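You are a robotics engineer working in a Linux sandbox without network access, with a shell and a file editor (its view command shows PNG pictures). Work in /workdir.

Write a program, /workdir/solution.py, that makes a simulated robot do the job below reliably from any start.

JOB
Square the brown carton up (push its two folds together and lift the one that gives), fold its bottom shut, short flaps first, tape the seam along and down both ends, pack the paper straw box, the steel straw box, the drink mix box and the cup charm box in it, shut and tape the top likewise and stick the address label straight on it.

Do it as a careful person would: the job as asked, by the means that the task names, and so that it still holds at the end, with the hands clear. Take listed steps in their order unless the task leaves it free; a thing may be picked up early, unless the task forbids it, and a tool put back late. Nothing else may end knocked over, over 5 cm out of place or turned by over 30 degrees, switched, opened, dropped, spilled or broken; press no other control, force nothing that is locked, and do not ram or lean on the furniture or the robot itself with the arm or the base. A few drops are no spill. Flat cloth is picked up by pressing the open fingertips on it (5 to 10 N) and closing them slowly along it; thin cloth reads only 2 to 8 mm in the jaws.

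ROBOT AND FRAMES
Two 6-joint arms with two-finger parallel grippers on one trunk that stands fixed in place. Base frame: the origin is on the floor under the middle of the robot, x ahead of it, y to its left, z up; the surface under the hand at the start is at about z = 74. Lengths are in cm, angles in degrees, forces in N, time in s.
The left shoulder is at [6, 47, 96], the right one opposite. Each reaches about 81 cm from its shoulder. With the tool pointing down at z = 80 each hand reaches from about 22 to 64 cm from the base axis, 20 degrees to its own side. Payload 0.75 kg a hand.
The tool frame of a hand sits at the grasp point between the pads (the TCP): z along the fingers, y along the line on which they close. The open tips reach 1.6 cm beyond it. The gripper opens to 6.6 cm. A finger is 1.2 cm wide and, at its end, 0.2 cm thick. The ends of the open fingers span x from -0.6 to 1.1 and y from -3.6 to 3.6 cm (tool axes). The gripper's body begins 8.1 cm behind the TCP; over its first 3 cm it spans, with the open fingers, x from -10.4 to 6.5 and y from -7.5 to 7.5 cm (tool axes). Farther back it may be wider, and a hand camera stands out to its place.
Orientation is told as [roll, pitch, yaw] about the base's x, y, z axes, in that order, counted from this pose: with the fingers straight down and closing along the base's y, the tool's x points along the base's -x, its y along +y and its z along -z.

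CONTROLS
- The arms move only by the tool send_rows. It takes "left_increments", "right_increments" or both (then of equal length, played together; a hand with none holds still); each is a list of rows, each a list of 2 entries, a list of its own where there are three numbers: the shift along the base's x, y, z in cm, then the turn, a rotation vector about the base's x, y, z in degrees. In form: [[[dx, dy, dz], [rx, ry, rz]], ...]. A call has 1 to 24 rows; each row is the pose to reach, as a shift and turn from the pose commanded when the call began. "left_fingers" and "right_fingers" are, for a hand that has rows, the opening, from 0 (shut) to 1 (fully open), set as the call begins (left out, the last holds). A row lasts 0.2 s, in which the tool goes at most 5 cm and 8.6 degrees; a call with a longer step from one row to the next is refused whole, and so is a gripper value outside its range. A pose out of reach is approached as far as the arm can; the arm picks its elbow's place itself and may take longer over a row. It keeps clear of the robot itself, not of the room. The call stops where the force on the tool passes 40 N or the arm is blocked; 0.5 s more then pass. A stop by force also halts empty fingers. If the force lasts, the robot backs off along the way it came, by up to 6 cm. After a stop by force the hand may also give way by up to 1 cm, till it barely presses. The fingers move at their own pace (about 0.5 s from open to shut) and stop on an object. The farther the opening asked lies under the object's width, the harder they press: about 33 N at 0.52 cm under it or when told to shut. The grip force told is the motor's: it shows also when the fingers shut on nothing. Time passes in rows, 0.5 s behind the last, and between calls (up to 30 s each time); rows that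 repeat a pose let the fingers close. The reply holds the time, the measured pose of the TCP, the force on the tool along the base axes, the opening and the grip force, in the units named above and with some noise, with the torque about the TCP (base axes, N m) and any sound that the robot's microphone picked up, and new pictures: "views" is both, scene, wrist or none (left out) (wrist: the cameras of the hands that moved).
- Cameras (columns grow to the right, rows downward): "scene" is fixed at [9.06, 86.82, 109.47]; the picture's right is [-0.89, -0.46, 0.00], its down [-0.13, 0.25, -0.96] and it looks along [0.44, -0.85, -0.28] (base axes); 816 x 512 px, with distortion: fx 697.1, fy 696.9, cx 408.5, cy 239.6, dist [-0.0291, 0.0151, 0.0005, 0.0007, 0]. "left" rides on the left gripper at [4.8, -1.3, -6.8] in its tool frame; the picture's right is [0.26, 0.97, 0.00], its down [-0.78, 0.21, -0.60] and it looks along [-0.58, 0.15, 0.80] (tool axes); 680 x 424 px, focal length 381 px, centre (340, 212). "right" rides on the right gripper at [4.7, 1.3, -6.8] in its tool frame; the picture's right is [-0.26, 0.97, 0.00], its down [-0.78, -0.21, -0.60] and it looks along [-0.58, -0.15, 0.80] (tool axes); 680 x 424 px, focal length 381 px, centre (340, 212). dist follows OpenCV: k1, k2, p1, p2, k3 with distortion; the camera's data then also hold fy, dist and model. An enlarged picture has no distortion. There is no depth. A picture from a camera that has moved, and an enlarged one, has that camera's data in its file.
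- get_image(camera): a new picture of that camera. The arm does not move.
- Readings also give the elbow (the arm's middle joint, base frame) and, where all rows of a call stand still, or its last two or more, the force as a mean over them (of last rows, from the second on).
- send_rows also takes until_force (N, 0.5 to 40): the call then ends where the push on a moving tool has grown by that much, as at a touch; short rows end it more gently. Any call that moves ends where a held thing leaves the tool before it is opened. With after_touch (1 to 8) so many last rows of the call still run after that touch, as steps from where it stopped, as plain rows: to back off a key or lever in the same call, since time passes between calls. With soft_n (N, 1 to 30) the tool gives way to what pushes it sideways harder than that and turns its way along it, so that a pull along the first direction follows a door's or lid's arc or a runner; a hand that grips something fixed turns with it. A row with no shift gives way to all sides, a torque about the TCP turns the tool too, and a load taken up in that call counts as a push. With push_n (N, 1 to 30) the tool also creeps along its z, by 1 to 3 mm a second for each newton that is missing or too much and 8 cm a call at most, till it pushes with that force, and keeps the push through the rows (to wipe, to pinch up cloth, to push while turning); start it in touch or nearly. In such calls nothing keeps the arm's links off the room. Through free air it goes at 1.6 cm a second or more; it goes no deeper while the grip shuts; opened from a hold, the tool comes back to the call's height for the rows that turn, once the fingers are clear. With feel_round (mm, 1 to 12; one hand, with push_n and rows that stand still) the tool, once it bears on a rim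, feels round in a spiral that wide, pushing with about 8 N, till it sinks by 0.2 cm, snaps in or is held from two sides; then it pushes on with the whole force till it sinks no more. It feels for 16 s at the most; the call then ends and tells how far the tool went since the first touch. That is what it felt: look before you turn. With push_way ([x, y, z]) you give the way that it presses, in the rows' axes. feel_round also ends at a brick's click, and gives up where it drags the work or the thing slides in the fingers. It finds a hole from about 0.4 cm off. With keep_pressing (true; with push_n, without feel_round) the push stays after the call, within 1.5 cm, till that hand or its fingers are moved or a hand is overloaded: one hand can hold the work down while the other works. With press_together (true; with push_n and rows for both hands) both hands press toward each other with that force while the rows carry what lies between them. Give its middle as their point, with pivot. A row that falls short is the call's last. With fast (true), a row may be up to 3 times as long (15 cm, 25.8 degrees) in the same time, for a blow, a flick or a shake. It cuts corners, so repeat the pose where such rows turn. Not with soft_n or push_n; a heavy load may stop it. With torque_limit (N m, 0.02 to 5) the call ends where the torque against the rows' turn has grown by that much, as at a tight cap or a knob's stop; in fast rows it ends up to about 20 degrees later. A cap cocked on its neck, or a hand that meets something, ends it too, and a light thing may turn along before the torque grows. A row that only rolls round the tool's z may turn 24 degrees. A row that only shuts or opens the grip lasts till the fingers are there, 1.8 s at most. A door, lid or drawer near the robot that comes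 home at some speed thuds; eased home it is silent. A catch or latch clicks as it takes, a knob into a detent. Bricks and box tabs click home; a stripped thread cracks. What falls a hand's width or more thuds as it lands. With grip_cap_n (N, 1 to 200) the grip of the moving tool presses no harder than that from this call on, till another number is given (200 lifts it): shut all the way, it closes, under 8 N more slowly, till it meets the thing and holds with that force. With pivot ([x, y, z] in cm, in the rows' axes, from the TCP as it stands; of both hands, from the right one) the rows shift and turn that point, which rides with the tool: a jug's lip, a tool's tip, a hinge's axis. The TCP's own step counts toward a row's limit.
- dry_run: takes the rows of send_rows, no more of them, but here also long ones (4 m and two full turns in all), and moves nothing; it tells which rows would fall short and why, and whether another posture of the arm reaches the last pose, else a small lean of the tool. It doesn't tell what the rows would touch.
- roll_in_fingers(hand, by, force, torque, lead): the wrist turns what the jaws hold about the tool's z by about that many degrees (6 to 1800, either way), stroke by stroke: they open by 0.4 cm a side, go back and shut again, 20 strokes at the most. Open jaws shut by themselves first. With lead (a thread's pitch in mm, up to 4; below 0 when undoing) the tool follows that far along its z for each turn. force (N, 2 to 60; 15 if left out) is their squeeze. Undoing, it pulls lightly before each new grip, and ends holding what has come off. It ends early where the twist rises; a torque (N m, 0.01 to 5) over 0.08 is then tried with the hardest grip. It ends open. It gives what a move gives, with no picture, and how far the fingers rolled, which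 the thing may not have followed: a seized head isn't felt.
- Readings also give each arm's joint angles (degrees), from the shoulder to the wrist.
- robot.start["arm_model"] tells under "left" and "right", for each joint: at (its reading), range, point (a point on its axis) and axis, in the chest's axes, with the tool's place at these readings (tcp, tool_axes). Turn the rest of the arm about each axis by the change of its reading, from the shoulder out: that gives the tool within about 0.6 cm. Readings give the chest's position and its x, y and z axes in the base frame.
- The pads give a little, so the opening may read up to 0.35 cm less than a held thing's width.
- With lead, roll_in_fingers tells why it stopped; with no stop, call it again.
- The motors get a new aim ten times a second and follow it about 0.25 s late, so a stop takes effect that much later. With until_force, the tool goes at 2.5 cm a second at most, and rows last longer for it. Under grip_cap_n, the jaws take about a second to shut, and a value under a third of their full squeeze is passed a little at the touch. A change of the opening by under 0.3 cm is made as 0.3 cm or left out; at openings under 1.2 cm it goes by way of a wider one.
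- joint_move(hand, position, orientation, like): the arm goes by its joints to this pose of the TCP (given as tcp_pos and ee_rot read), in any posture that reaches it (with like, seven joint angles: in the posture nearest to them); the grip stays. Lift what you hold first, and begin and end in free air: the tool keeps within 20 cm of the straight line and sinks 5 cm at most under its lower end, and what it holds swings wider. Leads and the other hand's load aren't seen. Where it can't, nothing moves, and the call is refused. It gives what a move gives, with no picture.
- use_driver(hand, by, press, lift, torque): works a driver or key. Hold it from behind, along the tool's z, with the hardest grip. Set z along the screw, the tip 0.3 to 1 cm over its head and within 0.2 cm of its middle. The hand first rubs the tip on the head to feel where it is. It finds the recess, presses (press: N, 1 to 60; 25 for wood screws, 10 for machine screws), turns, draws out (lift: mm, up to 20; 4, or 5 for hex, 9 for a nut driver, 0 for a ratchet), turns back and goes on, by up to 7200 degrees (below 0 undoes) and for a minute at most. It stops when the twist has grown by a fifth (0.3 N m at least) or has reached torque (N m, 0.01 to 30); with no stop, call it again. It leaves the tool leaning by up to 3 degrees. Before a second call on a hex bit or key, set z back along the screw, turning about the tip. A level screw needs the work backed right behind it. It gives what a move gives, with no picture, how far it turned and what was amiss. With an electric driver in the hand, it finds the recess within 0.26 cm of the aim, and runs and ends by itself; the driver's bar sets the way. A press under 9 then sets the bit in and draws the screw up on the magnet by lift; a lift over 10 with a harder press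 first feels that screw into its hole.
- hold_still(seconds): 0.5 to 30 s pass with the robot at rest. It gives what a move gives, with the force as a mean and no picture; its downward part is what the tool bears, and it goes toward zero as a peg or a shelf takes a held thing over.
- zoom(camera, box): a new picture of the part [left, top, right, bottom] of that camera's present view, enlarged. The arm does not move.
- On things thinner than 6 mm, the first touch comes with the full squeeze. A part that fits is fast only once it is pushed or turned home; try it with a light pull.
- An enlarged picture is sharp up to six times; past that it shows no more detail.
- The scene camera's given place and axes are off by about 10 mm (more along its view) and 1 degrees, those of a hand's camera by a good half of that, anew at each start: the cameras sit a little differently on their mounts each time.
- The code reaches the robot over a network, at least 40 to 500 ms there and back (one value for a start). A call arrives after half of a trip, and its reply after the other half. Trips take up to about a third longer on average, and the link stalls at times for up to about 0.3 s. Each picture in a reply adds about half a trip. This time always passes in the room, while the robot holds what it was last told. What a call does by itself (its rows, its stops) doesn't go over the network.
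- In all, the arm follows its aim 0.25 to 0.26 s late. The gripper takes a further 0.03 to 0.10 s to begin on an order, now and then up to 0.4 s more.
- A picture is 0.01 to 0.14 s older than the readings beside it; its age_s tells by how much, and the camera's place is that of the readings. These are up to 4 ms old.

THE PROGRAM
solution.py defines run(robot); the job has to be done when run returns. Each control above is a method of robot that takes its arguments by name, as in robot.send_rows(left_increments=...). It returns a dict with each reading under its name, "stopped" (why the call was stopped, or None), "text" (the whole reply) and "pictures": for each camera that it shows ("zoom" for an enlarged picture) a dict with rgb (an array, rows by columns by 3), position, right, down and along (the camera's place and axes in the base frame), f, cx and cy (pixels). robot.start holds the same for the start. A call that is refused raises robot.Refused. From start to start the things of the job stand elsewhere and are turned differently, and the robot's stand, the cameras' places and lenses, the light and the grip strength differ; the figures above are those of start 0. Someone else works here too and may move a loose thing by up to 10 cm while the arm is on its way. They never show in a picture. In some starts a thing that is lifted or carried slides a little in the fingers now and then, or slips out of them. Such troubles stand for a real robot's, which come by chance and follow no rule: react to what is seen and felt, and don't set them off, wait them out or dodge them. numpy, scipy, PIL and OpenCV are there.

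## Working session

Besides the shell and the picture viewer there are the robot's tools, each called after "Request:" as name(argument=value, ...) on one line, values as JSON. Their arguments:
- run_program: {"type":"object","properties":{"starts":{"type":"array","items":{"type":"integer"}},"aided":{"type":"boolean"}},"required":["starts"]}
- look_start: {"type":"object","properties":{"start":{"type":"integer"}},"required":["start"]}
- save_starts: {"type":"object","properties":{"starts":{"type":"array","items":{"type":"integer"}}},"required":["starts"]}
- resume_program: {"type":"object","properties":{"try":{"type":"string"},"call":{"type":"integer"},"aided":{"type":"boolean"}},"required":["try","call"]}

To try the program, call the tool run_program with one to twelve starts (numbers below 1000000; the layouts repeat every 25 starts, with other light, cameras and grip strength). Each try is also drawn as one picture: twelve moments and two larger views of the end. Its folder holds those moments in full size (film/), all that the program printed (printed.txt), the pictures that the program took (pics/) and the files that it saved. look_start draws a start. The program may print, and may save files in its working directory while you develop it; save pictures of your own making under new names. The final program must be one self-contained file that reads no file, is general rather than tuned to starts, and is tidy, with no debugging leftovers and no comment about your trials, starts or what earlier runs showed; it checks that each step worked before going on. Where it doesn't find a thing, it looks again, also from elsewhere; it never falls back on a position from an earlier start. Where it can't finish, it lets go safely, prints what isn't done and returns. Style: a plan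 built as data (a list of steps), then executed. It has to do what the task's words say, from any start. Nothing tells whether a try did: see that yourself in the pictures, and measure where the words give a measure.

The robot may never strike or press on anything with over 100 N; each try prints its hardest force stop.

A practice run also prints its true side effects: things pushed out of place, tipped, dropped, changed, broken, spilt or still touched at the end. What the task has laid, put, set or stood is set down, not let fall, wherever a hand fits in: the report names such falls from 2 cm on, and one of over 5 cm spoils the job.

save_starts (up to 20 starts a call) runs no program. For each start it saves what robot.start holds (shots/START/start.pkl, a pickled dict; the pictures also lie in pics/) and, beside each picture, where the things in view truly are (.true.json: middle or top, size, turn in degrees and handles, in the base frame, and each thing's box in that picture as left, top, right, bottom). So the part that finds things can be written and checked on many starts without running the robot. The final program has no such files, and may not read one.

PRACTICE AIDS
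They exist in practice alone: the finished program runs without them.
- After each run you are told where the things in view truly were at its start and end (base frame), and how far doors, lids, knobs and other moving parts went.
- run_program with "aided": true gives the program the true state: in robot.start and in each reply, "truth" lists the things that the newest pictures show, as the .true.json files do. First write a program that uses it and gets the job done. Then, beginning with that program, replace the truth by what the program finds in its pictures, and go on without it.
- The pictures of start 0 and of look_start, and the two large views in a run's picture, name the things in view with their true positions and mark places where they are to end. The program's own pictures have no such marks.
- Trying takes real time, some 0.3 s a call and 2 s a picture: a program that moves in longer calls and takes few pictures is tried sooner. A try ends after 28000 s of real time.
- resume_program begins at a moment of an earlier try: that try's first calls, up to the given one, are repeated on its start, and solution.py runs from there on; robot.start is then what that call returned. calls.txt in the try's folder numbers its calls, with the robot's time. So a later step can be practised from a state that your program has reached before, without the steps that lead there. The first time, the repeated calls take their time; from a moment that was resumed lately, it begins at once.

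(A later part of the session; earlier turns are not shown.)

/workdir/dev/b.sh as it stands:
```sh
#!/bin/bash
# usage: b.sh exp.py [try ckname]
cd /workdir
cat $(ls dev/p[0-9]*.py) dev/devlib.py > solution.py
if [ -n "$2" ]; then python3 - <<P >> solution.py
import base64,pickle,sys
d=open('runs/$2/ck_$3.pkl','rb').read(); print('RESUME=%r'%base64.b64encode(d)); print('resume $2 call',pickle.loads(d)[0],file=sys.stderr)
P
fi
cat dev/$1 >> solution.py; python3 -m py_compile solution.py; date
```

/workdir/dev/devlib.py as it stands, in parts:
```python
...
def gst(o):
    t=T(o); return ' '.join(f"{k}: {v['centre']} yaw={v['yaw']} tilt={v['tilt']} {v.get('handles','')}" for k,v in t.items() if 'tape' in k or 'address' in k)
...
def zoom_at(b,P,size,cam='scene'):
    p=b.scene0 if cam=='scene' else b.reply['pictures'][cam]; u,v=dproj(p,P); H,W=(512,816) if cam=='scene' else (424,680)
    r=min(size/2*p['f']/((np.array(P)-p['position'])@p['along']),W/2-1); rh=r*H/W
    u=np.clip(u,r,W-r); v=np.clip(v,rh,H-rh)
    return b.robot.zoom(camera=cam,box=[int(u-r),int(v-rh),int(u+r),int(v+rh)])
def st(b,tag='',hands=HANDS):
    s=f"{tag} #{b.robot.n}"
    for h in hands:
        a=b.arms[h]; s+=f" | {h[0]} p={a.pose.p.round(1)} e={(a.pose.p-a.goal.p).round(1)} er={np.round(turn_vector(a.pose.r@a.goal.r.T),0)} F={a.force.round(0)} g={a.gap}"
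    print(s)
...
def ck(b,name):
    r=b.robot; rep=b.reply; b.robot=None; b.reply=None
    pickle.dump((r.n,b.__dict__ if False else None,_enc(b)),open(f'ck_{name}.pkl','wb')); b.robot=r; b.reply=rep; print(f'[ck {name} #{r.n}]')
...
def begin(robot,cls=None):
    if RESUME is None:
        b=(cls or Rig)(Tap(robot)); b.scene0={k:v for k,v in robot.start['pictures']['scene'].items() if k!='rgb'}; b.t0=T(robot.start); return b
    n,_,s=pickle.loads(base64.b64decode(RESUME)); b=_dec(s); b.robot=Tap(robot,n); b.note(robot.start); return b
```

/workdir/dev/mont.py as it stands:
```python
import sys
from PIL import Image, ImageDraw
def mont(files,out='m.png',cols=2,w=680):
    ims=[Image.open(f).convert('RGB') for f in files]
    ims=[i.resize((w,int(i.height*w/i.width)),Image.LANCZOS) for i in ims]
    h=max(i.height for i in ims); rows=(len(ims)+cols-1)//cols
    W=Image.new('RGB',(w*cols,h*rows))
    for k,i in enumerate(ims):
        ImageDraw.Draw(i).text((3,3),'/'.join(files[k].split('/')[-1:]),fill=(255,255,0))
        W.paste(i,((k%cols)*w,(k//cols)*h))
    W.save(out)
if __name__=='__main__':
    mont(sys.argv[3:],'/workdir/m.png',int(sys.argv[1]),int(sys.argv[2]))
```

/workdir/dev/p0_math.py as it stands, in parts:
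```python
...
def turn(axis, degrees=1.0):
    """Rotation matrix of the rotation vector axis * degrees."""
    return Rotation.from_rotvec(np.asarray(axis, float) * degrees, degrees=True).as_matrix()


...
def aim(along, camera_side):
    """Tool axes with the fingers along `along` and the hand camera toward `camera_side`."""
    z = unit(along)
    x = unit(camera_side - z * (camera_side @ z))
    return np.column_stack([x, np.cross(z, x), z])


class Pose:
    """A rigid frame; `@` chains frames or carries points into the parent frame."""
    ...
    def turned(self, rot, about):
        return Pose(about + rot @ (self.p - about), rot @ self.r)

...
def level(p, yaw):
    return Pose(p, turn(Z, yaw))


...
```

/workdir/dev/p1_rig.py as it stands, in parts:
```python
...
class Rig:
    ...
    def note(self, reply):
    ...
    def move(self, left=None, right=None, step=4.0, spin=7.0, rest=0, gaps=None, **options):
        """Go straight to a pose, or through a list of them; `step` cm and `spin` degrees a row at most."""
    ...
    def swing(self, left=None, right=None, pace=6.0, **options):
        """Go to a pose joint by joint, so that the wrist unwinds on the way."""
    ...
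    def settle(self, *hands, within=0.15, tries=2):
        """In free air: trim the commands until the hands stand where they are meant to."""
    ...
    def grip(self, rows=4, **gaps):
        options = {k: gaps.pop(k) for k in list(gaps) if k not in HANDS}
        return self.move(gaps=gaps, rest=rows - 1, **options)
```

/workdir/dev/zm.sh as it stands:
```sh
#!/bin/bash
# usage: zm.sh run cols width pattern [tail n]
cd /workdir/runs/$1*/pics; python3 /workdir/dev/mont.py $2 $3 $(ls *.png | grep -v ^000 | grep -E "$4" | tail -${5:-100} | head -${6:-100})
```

Request:
run_program(starts=[0], aided=true)

```text
start 0: the program ran to its end; ended at 51 s after 33 calls; force stops 0; side effects: none; picture: runs/012_start0/film.png
truly, at the start (base frame, cm): brown carton middle [49.2, 4.8, 74.2], turned -95.0 degrees; paper straw box middle [52.5, 44.5, 76.0], turned -4.0 degrees; brown carton inside top [45.0, 5.1, 81.3], turned -95.0 degrees; steel straw box middle [52.0, 37.3, 75.6], turned -4.0 degrees; drink mix box middle [56.7, 29.6, 76.2], turned -4.0 degrees; cup charm box middle [46.3, 30.3, 75.9], turned -4.0 degrees; address label middle [59.3, -26.8, 81.5], turned -80.0 degrees; brown carton back bottom flap middle [39.7, -8.4, 75.1], turned to 0.0 degrees (shut 90.0, open 0.0); brown carton right bottom flap middle [39.8, -12.0, 74.4], turned to -0.0 degrees (shut 90.0, open 0.0); brown carton front bottom flap middle [40.8, 5.5, 74.2], turned to 0.0 degrees (shut 90.0, open 0.0); brown carton left bottom flap middle [41.5, 9.0, 74.8], turned to 0.0 degrees (shut 90.0, open 0.0); white goods tray middle [52.0, 37.2, 74.6], turned -94.0 degrees; brown carton back wall middle [48.0, -9.1, 75.1], turned to 178.0 degrees (shut 90.0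, open 0.0); brown carton left wall middle [49.5, 8.3, 74.8], turned to 2.0 degrees (shut 90.0, open 0.0); brown carton back top flap middle [56.4, -9.9, 75.1], turned to 0.0 degrees (shut 90.0, open 0.0); brown carton front top flap middle [57.5, 4.1, 74.2], turned to 0.0 degrees (shut 90.0, open 0.0)
truly, at the end (base frame, cm): brown carton middle [49.2, 4.8, 74.2], turned -95.0 degrees; paper straw box middle [52.5, 44.5, 76.0], turned -4.0 degrees; brown carton inside top [45.0, 5.1, 81.3], turned -95.0 degrees; steel straw box middle [52.0, 37.3, 75.6], turned -4.0 degrees; drink mix box middle [56.7, 29.6, 76.2], turned -4.0 degrees; cup charm box middle [46.3, 30.3, 75.9], turned -4.0 degrees; address label middle [59.3, -26.8, 81.5], turned -80.0 degrees; red tape gun middle [50.8, -46.2, 76.9], turned -13.0 degrees; label feeder middle [61.9, -26.3, 77.7], turned -80.0 degrees; white goods tray middle [52.0, 37.2, 74.6], turned -94.0 degrees; brown carton right bottom flap middle [39.8, -12.0, 74.4], turned to -0.0 degrees (shut 90.0, open 0.0); brown carton back wall middle [48.0, -9.1, 75.1], turned to 178.0 degrees (shut 90.0, open 0.0); brown carton back top flap middle [56.4, -9.9, 75.1], turned to 0.0 degrees (shut 90.0, open 0.0); brown carton back bottom flap middle [39.7, -8.4, 75.1], turned to 0.0 degrees (shut 90.0, open 0.0); brown carton left bottom flap middle [41.5, 9.0, 74.8], turned to 0.0 degrees (shut 90.0, open 0.0); brown carton left wall middle [49.5, 8.3, 74.8], turned to 2.0 degrees (shut 90.0, open 0.0)
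truly, parts that move: brown carton back bottom flap turns from 90 (shut) to 0 (open) degrees: 0 at the start, 0 to 0 on the way, 0 at the end; brown carton right bottom flap turns from 90 (shut) to 0 (open) degrees: -0 at the start, -0 to -0 on the way, -0 at the end; brown carton front bottom flap turns from 90 (shut) to 0 (open) degrees: 0 at the start, 0 to 0 on the way, 0 at the end; brown carton left bottom flap turns from 90 (shut) to 0 (open) degrees: 0 at the start, 0 to 0 on the way, 0 at the end; brown carton back wall turns from 90 (shut) to 0 (open) degrees: 178 at the start, 178 to 178 on the way, 178 at the end; brown carton left wall turns from 90 (shut) to 0 (open) degrees: 2 at the start, 2 to 2 on the way, 2 at the end; brown carton back top flap turns from 90 (shut) to 0 (open) degrees: 0 at the start, 0 to 0 on the way, 0 at the end; brown carton front top flap turns from 90 (shut) to 0 (open) degrees: 0 at the start, 0 to 0 on the way, 0 at the end
above #2 | r p=[ 43.9 -46.3  81.8] e=[-1.3 -0.1  0.7] er=[0. 3. 0.] F=[0. 1. 4.] g=4.99
set #4 | r p=[ 45.2 -46.3  81. ] e=[ 0.1 -0.1 -0.1] er=[ 0. -0.  0.] F=[-4.  0. -0.] g=4.99
at #5 | r p=[ 45.6 -46.3  76.4] e=[ 0.5 -0.   0.3] er=[ 0. -1.  0.] F=[ 1. -2.  4.] g=4.99
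shut #6 | r p=[ 45.6 -46.2  76.4] e=[0.5 0.  0.3] er=[-0. -1.  0.] F=[2. 0. 4.] g=2.17
32.8
up #7 | r p=[ 45.6 -46.2  80.9] e=[ 0.5  0.  -0.2] er=[ 0. -0.  0.] F=[ -0.   1. -10.] g=2.17
[-0.16  0.1  -0.08]
address label: [59.3, -26.8, 81.5] yaw=-80.0 tilt=0  red tape gun: [51.2, -45.0, 80.2] yaw=-5.0 tilt=13 [[42.0, -45.9, 82.2]]
empty #11 | r p=[ 46.  -46.2  81.4] e=[0.8 0.  0.2] er=[ 0. -1. -0.] F=[ 1.  1. -6.] g=4.96
[ 0.01 -0.16 -0.08]
[ 50.9 -45.2  76.9] -6.000000000000001
above #14 | r p=[ 44.  -46.1  81.4] e=[0.7 0.1 0.3] er=[ 0. -1. -1.] F=[1. 1. 3.] g=4.96
set #15 | r p=[ 43.3 -46.2  81.2] e=[0.1 0.  0.1] er=[ 0. -0. -0.] F=[2. 0. 3.] g=4.96
at #16 | r p=[ 43.4 -46.2  76.2] e=[ 0.1 -0.   0.1] er=[ 0. -0. -0.] F=[-0. -0.  4.] g=4.96
shut #17 | r p=[ 43.3 -46.2  76.1] e=[0.1 0.  0. ] er=[ 0. -0. -0.] F=[-3.  1.  4.] g=2.19
32.6
up #18 | r p=[ 43.  -46.4  80.6] e=[-0.2 -0.1 -0.5] er=[-0.  1. -0.] F=[ 1.  0. -9.] g=2.17
[ 0.01 -0.01  0.06]
address label: [59.3, -26.8, 81.5] yaw=-80.0 tilt=0  red tape gun: [50.8, -45.6, 79.8] yaw=-9.0 tilt=11 [[41.5, -45.9, 81.6]]
empty #22 | r p=[ 43.2 -46.3  81. ] e=[-0.  -0.1 -0.1] er=[0. 0. 0.] F=[-0.  0. -5.] g=4.96
[ 0.11 -0.17  0.08]
[ 50.9 -45.7  76.9] -9.999999999999998
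above #25 | r p=[ 44.9 -46.6  82. ] e=[-0.1 -0.1 -0.1] er=[-0.  0.  0.] F=[ 1. -0.  4.] g=4.96
set #25 | r p=[ 44.9 -46.6  82. ] e=[-0.1 -0.1 -0.1] er=[-0.  0.  0.] F=[ 1. -0.  4.] g=4.96
at #26 | r p=[ 44.8 -46.6  77.2] e=[-0.2 -0.1  0.1] er=[-0.  0.  0.] F=[ 1. -0.  4.] g=4.96
shut #27 | r p=[ 44.8 -46.5  77.1] e=[-0.2  0.   0. ] er=[-0.  0.  0.] F=[1. 0. 5.] g=2.17
33.5
up #28 | r p=[ 44.7 -46.5  81.7] e=[-0.2  0.  -0.4] er=[-1.  1.  0.] F=[  1.  -0. -10.] g=2.17
[-0.07  0.13  0.12]
address label: [59.3, -26.8, 81.5] yaw=-80.0 tilt=0  red tape gun: [50.9, -46.1, 80.1] yaw=-13.0 tilt=13 [[41.6, -45.8, 82.1]]
empty #32 | r p=[ 45.  -46.5  82. ] e=[ 0.1  0.1 -0.1] er=[-0.  0.  0.] F=[ 0. -0. -5.] g=4.96
[ 0.1  -0.13  0.  ]
[ 50.8 -46.2  76.9] -13.000000000000002
```

```bash
cd /workdir; head -8 runs/012*/printed.txt; dev/zm.sh 012 4 400 'zoom|right' 
```

```text
above #2 | r p=[ 43.9 -46.3  81.8] e=[-1.3 -0.1  0.7] er=[0. 3. 0.] F=[0. 1. 4.] g=4.99
set #4 | r p=[ 45.2 -46.3  81. ] e=[ 0.1 -0.1 -0.1] er=[ 0. -0.  0.] F=[-4.  0. -0.] g=4.99
at #5 | r p=[ 45.6 -46.3  76.4] e=[ 0.5 -0.   0.3] er=[ 0. -1.  0.] F=[ 1. -2.  4.] g=4.99
shut #6 | r p=[ 45.6 -46.2  76.4] e=[0.5 0.  0.3] er=[-0. -1.  0.] F=[2. 0. 4.] g=2.17
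32.8
up #7 | r p=[ 45.6 -46.2  80.9] e=[ 0.5  0.  -0.2] er=[ 0. -0.  0.] F=[ -0.   1. -10.] g=2.17
[-0.16  0.1  -0.08]
address label: [59.3, -26.8, 81.5] yaw=-80.0 tilt=0  red tape gun: [51.2, -45.0, 80.2] yaw=-5.0 tilt=13 [[42.0, -45.9, 82.2]]
```

View /workdir/m.png

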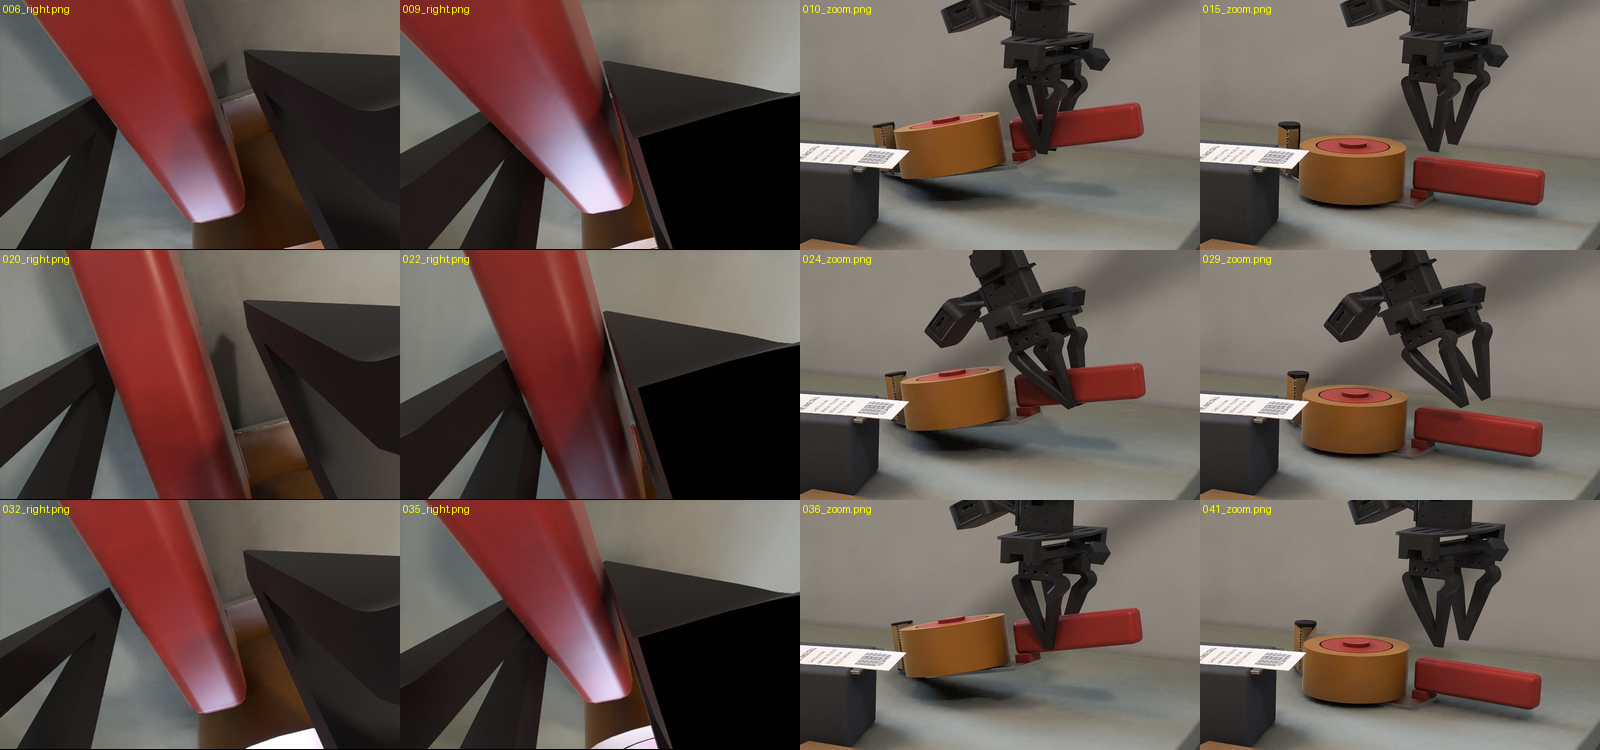

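```bash
cd /workdir; cat > dev/e2.py <<'E'
def run(robot):
    b=begin(robot)
    G=level([50.9,-44.6,76.9],-2)
    hold=Pose([-5.5,-1.83,-1.0],aim(-Z,-X))   # tool in gun frame
    g=(G@hold); g=g.turned(turn(Z,3.5),g.p)
    b.swing(right=g+10*Z); b.move(right=g+5*Z,rest=1,gaps=dict(right=5)); b.settle('right')
    b.move(right=g,step=2,rest=1); b.grip(right=0,views='wrist'); st(b,'shut',['right'])
    ck(b,'grip')
    for h in (3,6,9,12,15):
        b.move(right=g+h*Z,step=1,rest=3,views='wrist'); st(b,h,['right']); print(b.right.torque); o=zoom_at(b,G.p+5*Z,40); print(gst(o))
    b.note(b.robot.hold_still(seconds=20)); o=zoom_at(b,G.p+5*Z,40); print(gst(o))
E
dev/b.sh e2.py
```

```text
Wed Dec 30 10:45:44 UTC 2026
```

Request:
run_program(starts=[0], aided=true)

```text
start 0: the program ran to its end; ended at 44 s after 18 calls; force stops 0; side effects: parcel gun is still touched; picture: runs/013_start0/film.png
truly, at the start (base frame, cm): brown carton middle [49.2, 4.8, 74.2], turned -95.0 degrees; paper straw box middle [52.5, 44.5, 76.0], turned -4.0 degrees; brown carton inside top [45.0, 5.1, 81.3], turned -95.0 degrees; steel straw box middle [52.0, 37.3, 75.6], turned -4.0 degrees; drink mix box middle [56.7, 29.6, 76.2], turned -4.0 degrees; cup charm box middle [46.3, 30.3, 75.9], turned -4.0 degrees; address label middle [59.3, -26.8, 81.5], turned -80.0 degrees; brown carton back bottom flap middle [39.7, -8.4, 75.1], turned to 0.0 degrees (shut 90.0, open 0.0); brown carton right bottom flap middle [39.8, -12.0, 74.4], turned to -0.0 degrees (shut 90.0, open 0.0); brown carton front bottom flap middle [40.8, 5.5, 74.2], turned to 0.0 degrees (shut 90.0, open 0.0); brown carton left bottom flap middle [41.5, 9.0, 74.8], turned to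 0.0 degrees (shut 90.0, open 0.0); white goods tray middle [52.0, 37.2, 74.6], turned -94.0 degrees; brown carton back wall middle [48.0, -9.1, 75.1], turned to 178.0 degrees (shut 90.0, open 0.0); brown carton left wall middle [49.5, 8.3, 74.8], turned to 2.0 degrees (shut 90.0, open 0.0); brown carton back top flap middle [56.4, -9.9, 75.1], turned to 0.0 degrees (shut 90.0, open 0.0); brown carton front top flap middle [57.5, 4.1, 74.2], turned to 0.0 degrees (shut 90.0, open 0.0)
truly, at the end (base frame, cm): brown carton middle [49.2, 4.8, 74.2], turned -95.0 degrees; paper straw box middle [52.5, 44.5, 76.0], turned -4.0 degrees; brown carton inside top [45.0, 5.1, 81.3], turned -95.0 degrees; steel straw box middle [52.0, 37.3, 75.6], turned -4.0 degrees; drink mix box middle [56.7, 29.6, 76.2], turned -4.0 degrees; cup charm box middle [46.3, 30.3, 75.9], turned -4.0 degrees; address label middle [59.3, -26.8, 81.5], turned -80.0 degrees; red tape gun middle [51.3, -44.7, 87.8], turned 0.0 degrees; label feeder middle [61.9, -26.3, 77.7], turned -80.0 degrees; white goods tray middle [52.0, 37.2, 74.6], turned -94.0 degrees; brown carton right bottom flap middle [39.8, -12.0, 74.4], turned to -0.0 degrees (shut 90.0, open 0.0); brown carton back wall middle [48.0, -9.1, 75.1], turned to 178.0 degrees (shut 90.0, open 0.0); brown carton left bottom flap middle [41.5, 9.0, 74.8], turned to 0.0 degrees (shut 90.0, open 0.0); brown carton back top flap middle [56.4, -9.9, 75.1], turned to 0.0 degrees (shut 90.0, open 0.0); brown carton back bottom flap middle [39.7, -8.4, 75.1], turned to 0.0 degrees (shut 90.0, open 0.0); brown carton left wall middle [49.5, 8.3, 74.8], turned to 2.0 degrees (shut 90.0, open 0.0)
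truly, parts that move: brown carton back bottom flap turns from 90 (shut) to 0 (open) degrees: 0 at the start, 0 to 0 on the way, 0 at the end; brown carton right bottom flap turns from 90 (shut) to 0 (open) degrees: -0 at the start, -0 to -0 on the way, -0 at the end; brown carton front bottom flap turns from 90 (shut) to 0 (open) degrees: 0 at the start, 0 to 0 on the way, 0 at the end; brown carton left bottom flap turns from 90 (shut) to 0 (open) degrees: 0 at the start, 0 to 0 on the way, 0 at the end; brown carton back wall turns from 90 (shut) to 0 (open) degrees: 178 at the start, 178 to 178 on the way, 178 at the end; brown carton left wall turns from 90 (shut) to 0 (open) degrees: 2 at the start, 2 to 2 on the way, 2 at the end; brown carton back top flap turns from 90 (shut) to 0 (open) degrees: 0 at the start, 0 to 0 on the way, 0 at the end; brown carton front top flap turns from 90 (shut) to 0 (open) degrees: 0 at the start, 0 to 0 on the way, 0 at the end
shut #6 | r p=[ 45.5 -46.3  76.1] e=[ 0.1 -0.1  0.2] er=[-0. -0. -1.] F=[-0.  0.  5.] g=2.17
[ck grip #6]
3 #7 | r p=[ 45.2 -46.4  78.6] e=[-0.1 -0.2 -0.3] er=[-0.  0. -0.] F=[ -1.   0. -10.] g=2.17
[-0.1   0.1   0.11]
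address label: [59.3, -26.8, 81.5] yaw=-80.0 tilt=0  red tape gun: [50.9, -44.9, 78.7] yaw=-2.0 tilt=7 [[41.5, -46.3, 79.9]]
6 #9 | r p=[ 45.6 -46.4  81.6] e=[ 0.3 -0.2 -0.3] er=[-0.  0. -0.] F=[  1.   0. -10.] g=2.17
[-0.07  0.03  0.09]
address label: [59.3, -26.8, 81.5] yaw=-80.0 tilt=0  red tape gun: [51.3, -44.9, 80.8] yaw=-2.0 tilt=16 [[42.3, -46.3, 83.4]]
9 #11 | r p=[ 45.8 -46.4  84.6] e=[ 0.4 -0.2 -0.3] er=[-0.  0. -0.] F=[  2.   0. -10.] g=2.17
[-0.11  0.06  0.11]
address label: [59.3, -26.8, 81.5] yaw=-80.0 tilt=0  red tape gun: [51.3, -44.8, 82.8] yaw=-2.0 tilt=25 [[42.8, -46.3, 86.7]]
12 #13 | r p=[ 45.9 -46.4  87.5] e=[ 0.6 -0.2 -0.4] er=[-0.  0. -0.] F=[  2.  -0. -10.] g=2.16
[-0.15  0.06  0.08]
address label: [59.3, -26.8, 81.5] yaw=-80.0 tilt=0  red tape gun: [51.2, -44.7, 84.8] yaw=-1.0 tilt=35 [[43.4, -46.4, 90.0]]
15 #15 | r p=[ 45.8 -46.4  90.3] e=[ 0.5 -0.2 -0.6] er=[-1.  1. -1.] F=[  1.   0. -11.] g=2.16
[-0.11  0.16  0.05]
address label: [59.3, -26.8, 81.5] yaw=-80.0 tilt=0  red tape gun: [51.0, -44.7, 87.3] yaw=0.0 tilt=37 [[43.5, -46.4, 92.9]]
address label: [59.3, -26.8, 81.5] yaw=-80.0 tilt=0  red tape gun: [51.3, -44.7, 87.8] yaw=0.0 tilt=36 [[43.7, -46.4, 93.3]]
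```

```bash
cd /workdir; dev/zm.sh 013 4 400 'zoom|right' 
```

```text
(no output)
```

View /workdir/m.png

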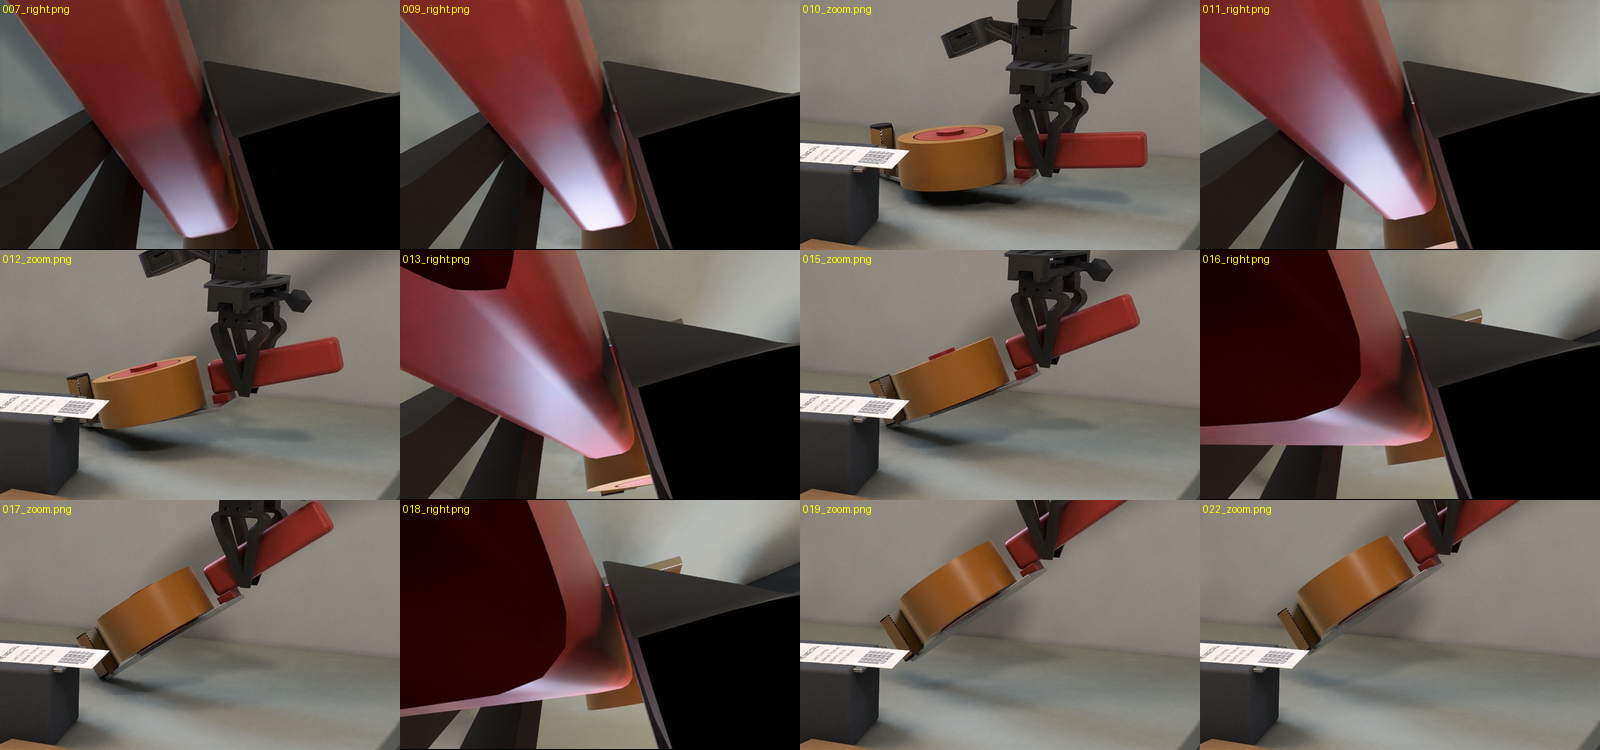

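```bash
cd /workdir && cat dev/p0_math.py && cat dev/p1_rig.py
```

```text
import cv2
import numpy as np
from scipy import ndimage, optimize
from scipy.spatial.transform import Rotation

# ---------------------------------------------------------------- geometry

X, Y, Z = np.eye(3)
TABLE = 74.0
TOOL_DOWN = np.diag([-1.0, 1.0, -1.0])
HANDS = ("left", "right")


def vec(*values):
    return np.array(values, float)


def unit(v):
    return np.asarray(v, float) / np.linalg.norm(v)


def turn(axis, degrees=1.0):
    """Rotation matrix of the rotation vector axis * degrees."""
    return Rotation.from_rotvec(np.asarray(axis, float) * degrees, degrees=True).as_matrix()


def turn_vector(rot):
    return Rotation.from_matrix(rot).as_rotvec(degrees=True)


def sind(degrees):
    return np.sin(np.radians(degrees))


def cosd(degrees):
    return np.cos(np.radians(degrees))


def atand(y, x):
    return np.degrees(np.arctan2(y, x))


def wrap(degrees, period=360.0):
    return (degrees + period / 2) % period - period / 2


def aim(along, camera_side):
    """Tool axes with the fingers along `along` and the hand camera toward `camera_side`."""
    z = unit(along)
    x = unit(camera_side - z * (camera_side @ z))
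    return np.column_stack([x, np.cross(z, x), z])


class Pose:
    """A rigid frame; `@` chains frames or carries points into the parent frame."""

    def __init__(self, p=(0, 0, 0), r=np.eye(3)):
        self.p, self.r = np.array(p, float), np.array(r, float)

    def __matmul__(self, other):
        if isinstance(other, Pose):
            return Pose(self.p + self.r @ other.p, self.r @ other.r)
        return np.asarray(other, float) @ self.r.T + self.p

    def __add__(self, shift):
        return Pose(self.p + shift, self.r)

    def inv(self):
        return Pose(-self.r.T @ self.p, self.r.T)

    def turned(self, rot, about):
        return Pose(about + rot @ (self.p - about), rot @ self.r)

    def toward(self, other, share):
        return Pose(self.p + share * (other.p - self.p), turn(turn_vector(other.r @ self.r.T), share) @ self.r)

    def gap(self, other):
        """Distance and angle to another pose."""
        return np.linalg.norm(other.p - self.p), np.linalg.norm(turn_vector(other.r @ self.r.T))

    @property
    def yaw(self):
        return atand(self.r[1, 0], self.r[0, 0])


def level(p, yaw):
    return Pose(p, turn(Z, yaw))


# ---------------------------------------------------------------- the arms' kinematics

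SHOULDER = {"left": vec(6, 47, 96), "right": vec(6, -47, 96)}
MIRROR = {"left": vec(-1, 1, 1, -1, 1, -1), "right": np.ones(6)}
UPPER_ARM, FOREARM, HAND_LENGTH = vec(5.955, 0, 30), 30.0, 19.97
WRIST_ZERO = np.array([[0.0, 0, 1], [0, 1, 0], [-1, 0, 0]])
JOINT_LOW, JOINT_HIGH = vec(-175, -104, 2, -175, -105, -175), vec(175, 70, 178, 175, 126, 175)


def forward(hand, joints):
    q = joints * MIRROR[hand]
    upper = turn(Z, q[0]) @ turn(Y, q[1])
    fore = upper @ turn(Y, q[2] - 90)
    tool = fore @ turn(X, q[3]) @ turn(Y, q[4]) @ turn(X, q[5]) @ WRIST_ZERO
    return Pose(SHOULDER[hand] + upper @ UPPER_ARM + FOREARM * fore[:, 0] + HAND_LENGTH * tool[:, 2], tool)


def inverse(hand, pose, near=None):
    """Joint angles for a tool pose, with the wrist bent down, or else in the posture nearest to `near`."""
    wrist = pose.p - HAND_LENGTH * pose.r[:, 2] - SHOULDER[hand]
    upper, span = np.linalg.norm(UPPER_ARM), np.linalg.norm(wrist)
    offset = atand(UPPER_ARM[0], UPPER_ARM[2])
    bend = np.degrees(np.arccos(np.clip((span**2 - upper**2 - FOREARM**2) / (2 * upper * FOREARM), -1, 1)))
    pitch = atand(np.hypot(wrist[0], wrist[1]), wrist[2]) - atand(FOREARM * sind(bend), upper + FOREARM * cosd(bend))
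    arm = [atand(wrist[1], wrist[0]), pitch - offset, bend + offset]
    m = (turn(Z, arm[0]) @ turn(Y, arm[1] + arm[2] - 90)).T @ pose.r @ WRIST_ZERO.T
    roll, nod, spin = atand(m[1, 0], -m[2, 0]), atand(np.hypot(m[1, 0], m[2, 0]), m[0, 0]), atand(m[0, 1], m[0, 2])
    options = [MIRROR[hand] * vec(*arm, *wrap(w)) for w in (vec(roll, nod, spin), vec(roll + 180, -nod, spin + 180))]
    return options[0] if near is None else min(options, key=lambda q: np.abs(wrap(q - near)).sum())


def reachable(hand, pose, margin=4.0):
    q = inverse(hand, pose)
    inside = np.all(q > JOINT_LOW + margin) and np.all(q < JOINT_HIGH - margin)
    return inside and q[2] > 22 and forward(hand, q).gap(pose)[0] < 0.01


# ---------------------------------------------------------------- moving the arms

JOINT_FRICTION = vec(0.2, 0.6, 0.55, 0.17, 0.13, 0.33)  # degrees by which each joint trails its aim
JOINT_SAG = vec(0, 0.022, 0.019, 0.04, 0.04, 0)  # degrees per cm of lever
FULL_GAP = 6.6
TIP = 1.6  # the fingertips reach this far beyond the TCP


class Trouble(Exception):
    """A step has not worked."""


def sag(hand, joints):
    def height(q):
        return (forward(hand, q) @ (0, 0, -10))[2]

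    return JOINT_SAG * vec(*[height(joints + step) - height(joints) for step in np.eye(6)]) / np.radians(1)


def at_tip(point, axes):
    """The tool pose that has its fingertips at `point`."""
    return Pose(point - TIP * axes[:, 2], axes)


class Arm:
    """Where one hand is meant to be, and the command that brings the soft joints there."""

    def __init__(self, name, pose):
        self.name = name
        self.pose = self.goal = pose
        self.joints = inverse(name, pose)
        self.lag = np.zeros(6)
        self.shift, self.twist = np.zeros(3), np.zeros(3)
        self.sent = Pose(forward(name, self.joints - sag(name, self.joints)).p, TOOL_DOWN)
        self.gap, self.force, self.torque = FULL_GAP, np.zeros(3), np.zeros(3)

    def command_for(self, goal):
        joints = inverse(self.name, goal, self.joints)
        self.lag = np.clip(self.lag + 3 * wrap(joints - self.joints), -JOINT_FRICTION, JOINT_FRICTION)
        self.joints, self.goal = joints, goal
        offset = self.lag - sag(self.name, joints)
        offset[2] = max(offset[2], 16 - joints[2])
        command = forward(self.name, joints + offset)
        return Pose(command.p + self.shift, turn(self.twist) @ command.r)

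    def accept_stop(self):
        """After a stop the robot's command is the pose at which it stands."""
        self.sent = self.pose
        self.joints = self.read_joints
        self.goal, self.lag = self.pose, np.zeros(6)


class Rig:
    """The robot: moves by poses, and takes pictures."""

    def __init__(self, robot):
        self.robot = robot
        self.arms = {h: Arm(h, self.read_pose(robot.start, h)) for h in HANDS}
        self.left, self.right = self.arms["left"], self.arms["right"]
        self.note(robot.start)

    @staticmethod
    def read_pose(reply, hand):
        rot = Rotation.from_euler("xyz", reply[hand + "_ee_rot"], degrees=True).as_matrix()
        return Pose(reply[hand + "_tcp_pos"], rot @ TOOL_DOWN)

    def note(self, reply):
        self.reply = reply
        for hand, arm in self.arms.items():
            if hand + "_tcp_pos" in reply:
                arm.pose = self.read_pose(reply, hand)
                arm.read_joints = np.delete(reply[hand + "_joint angles"], 2)
                arm.joints = inverse(hand, arm.goal, arm.read_joints)
                arm.gap = reply[hand + "_finger_gap"]
                arm.force = vec(*reply.get(hand + "_mean force", reply[hand + "_contact_force"]))
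                arm.torque = vec(*reply[hand + "_torque"])
        return reply

    def play(self, paths, gaps=None, **options):
        """Send lists of goal poses, one for each row. Returns why the call was stopped, or None."""
        commands = {}
        for hand, path in paths.items():
            commands[hand] = [self.arms[hand].command_for(goal) for goal in path]
        commands = self.within_row_limits(commands)
        fingers = {h + "_fingers": float(np.clip(g / FULL_GAP, 0, 1)) for h, g in (gaps or {}).items()}
        for first in range(0, len(commands[hand]), 24):
            rows = {}
            for hand, poses in commands.items():
                arm, part = self.arms[hand], poses[first:first + 24]
                rows[hand + "_increments"] = [
                    [(c.p - arm.sent.p).tolist(), turn_vector(c.r @ arm.sent.r.T).tolist()] for c in part]
                arm.sent = part[-1]
            reply = self.note(self.robot.send_rows(**rows, **fingers, **options))
            if reply["stopped"]:
                for hand in commands:
                    self.arms[hand].accept_stop()
                return reply["stopped"]
        return None

    def within_row_limits(self, commands):
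        """Split rows that are too long, and rows of a call that would turn by nearly half a turn."""
        out = {h: [self.arms[h].sent] for h in commands}
        for row in zip(*commands.values()):
            last = {h: out[h][-1] for h in commands}
            parts = 1 + int(max(np.max(last[h].gap(c) / vec(4.8, 7.4)) for h, c in zip(commands, row)))
            for hand, pose in zip(commands, row):
                out[hand] += [last[hand].toward(pose, (k + 1) / parts) for k in range(parts)]
        return {h: poses[1:] for h, poses in out.items()}

    def move(self, left=None, right=None, step=4.0, spin=7.0, rest=0, gaps=None, **options):
        """Go straight to a pose, or through a list of them; `step` cm and `spin` degrees a row at most."""
        ways = {h: w if isinstance(w, list) else [w] for h, w in zip(HANDS, (left, right)) if w is not None}
        for hand in gaps or {}:
            ways.setdefault(hand, [self.arms[hand].goal])
        paths = {h: [self.arms[h].goal] for h in ways}
        for leg in range(max(map(len, ways.values()))):
            ends = {h: (paths[h][-1], w[min(leg, len(w) - 1)]) for h, w in ways.items()}
            rows = 1 + int(max(np.max(a.gap(b) / vec(step, spin)) for a, b in ends.values()) - 1e-6)
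            for hand, (a, b) in ends.items():
                paths[hand] += [a.toward(b, (k + 1) / rows) for k in range(rows)]
        return self.play({h: p[1:] + p[-1:] * rest for h, p in paths.items()}, gaps, **options)

    def swing(self, left=None, right=None, pace=6.0, **options):
        """Go to a pose joint by joint, so that the wrist unwinds on the way."""
        ways = {}
        for hand, goal in zip(HANDS, (left, right)):
            if goal is not None:
                ways[hand] = (self.arms[hand].joints, inverse(hand, goal))
        rows = 1 + int(max(np.abs(b - a).max() for a, b in ways.values()) / pace)
        paths = {h: [forward(h, a + (b - a) * (k + 1) / rows) for k in range(rows)] for h, (a, b) in ways.items()}
        return self.move(**paths, **options)

    def settle(self, *hands, within=0.15, tries=2):
        """In free air: trim the commands until the hands stand where they are meant to."""
        for _ in range(tries):
            off = [self.arms[h] for h in hands if np.any(self.arms[h].pose.gap(self.arms[h].goal) > vec(within, 0.8))]
            if not off:
                break
            for arm in off:
                arm.shift = np.clip(arm.shift + arm.goal.p - arm.pose.p, -3, 3)
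                arm.twist = np.clip(arm.twist + turn_vector(arm.goal.r @ arm.pose.r.T), -8, 8)
            self.move(**{arm.name: arm.goal for arm in off}, rest=1)

    def grip(self, rows=4, **gaps):
        options = {k: gaps.pop(k) for k in list(gaps) if k not in HANDS}
        return self.move(gaps=gaps, rest=rows - 1, **options)
```

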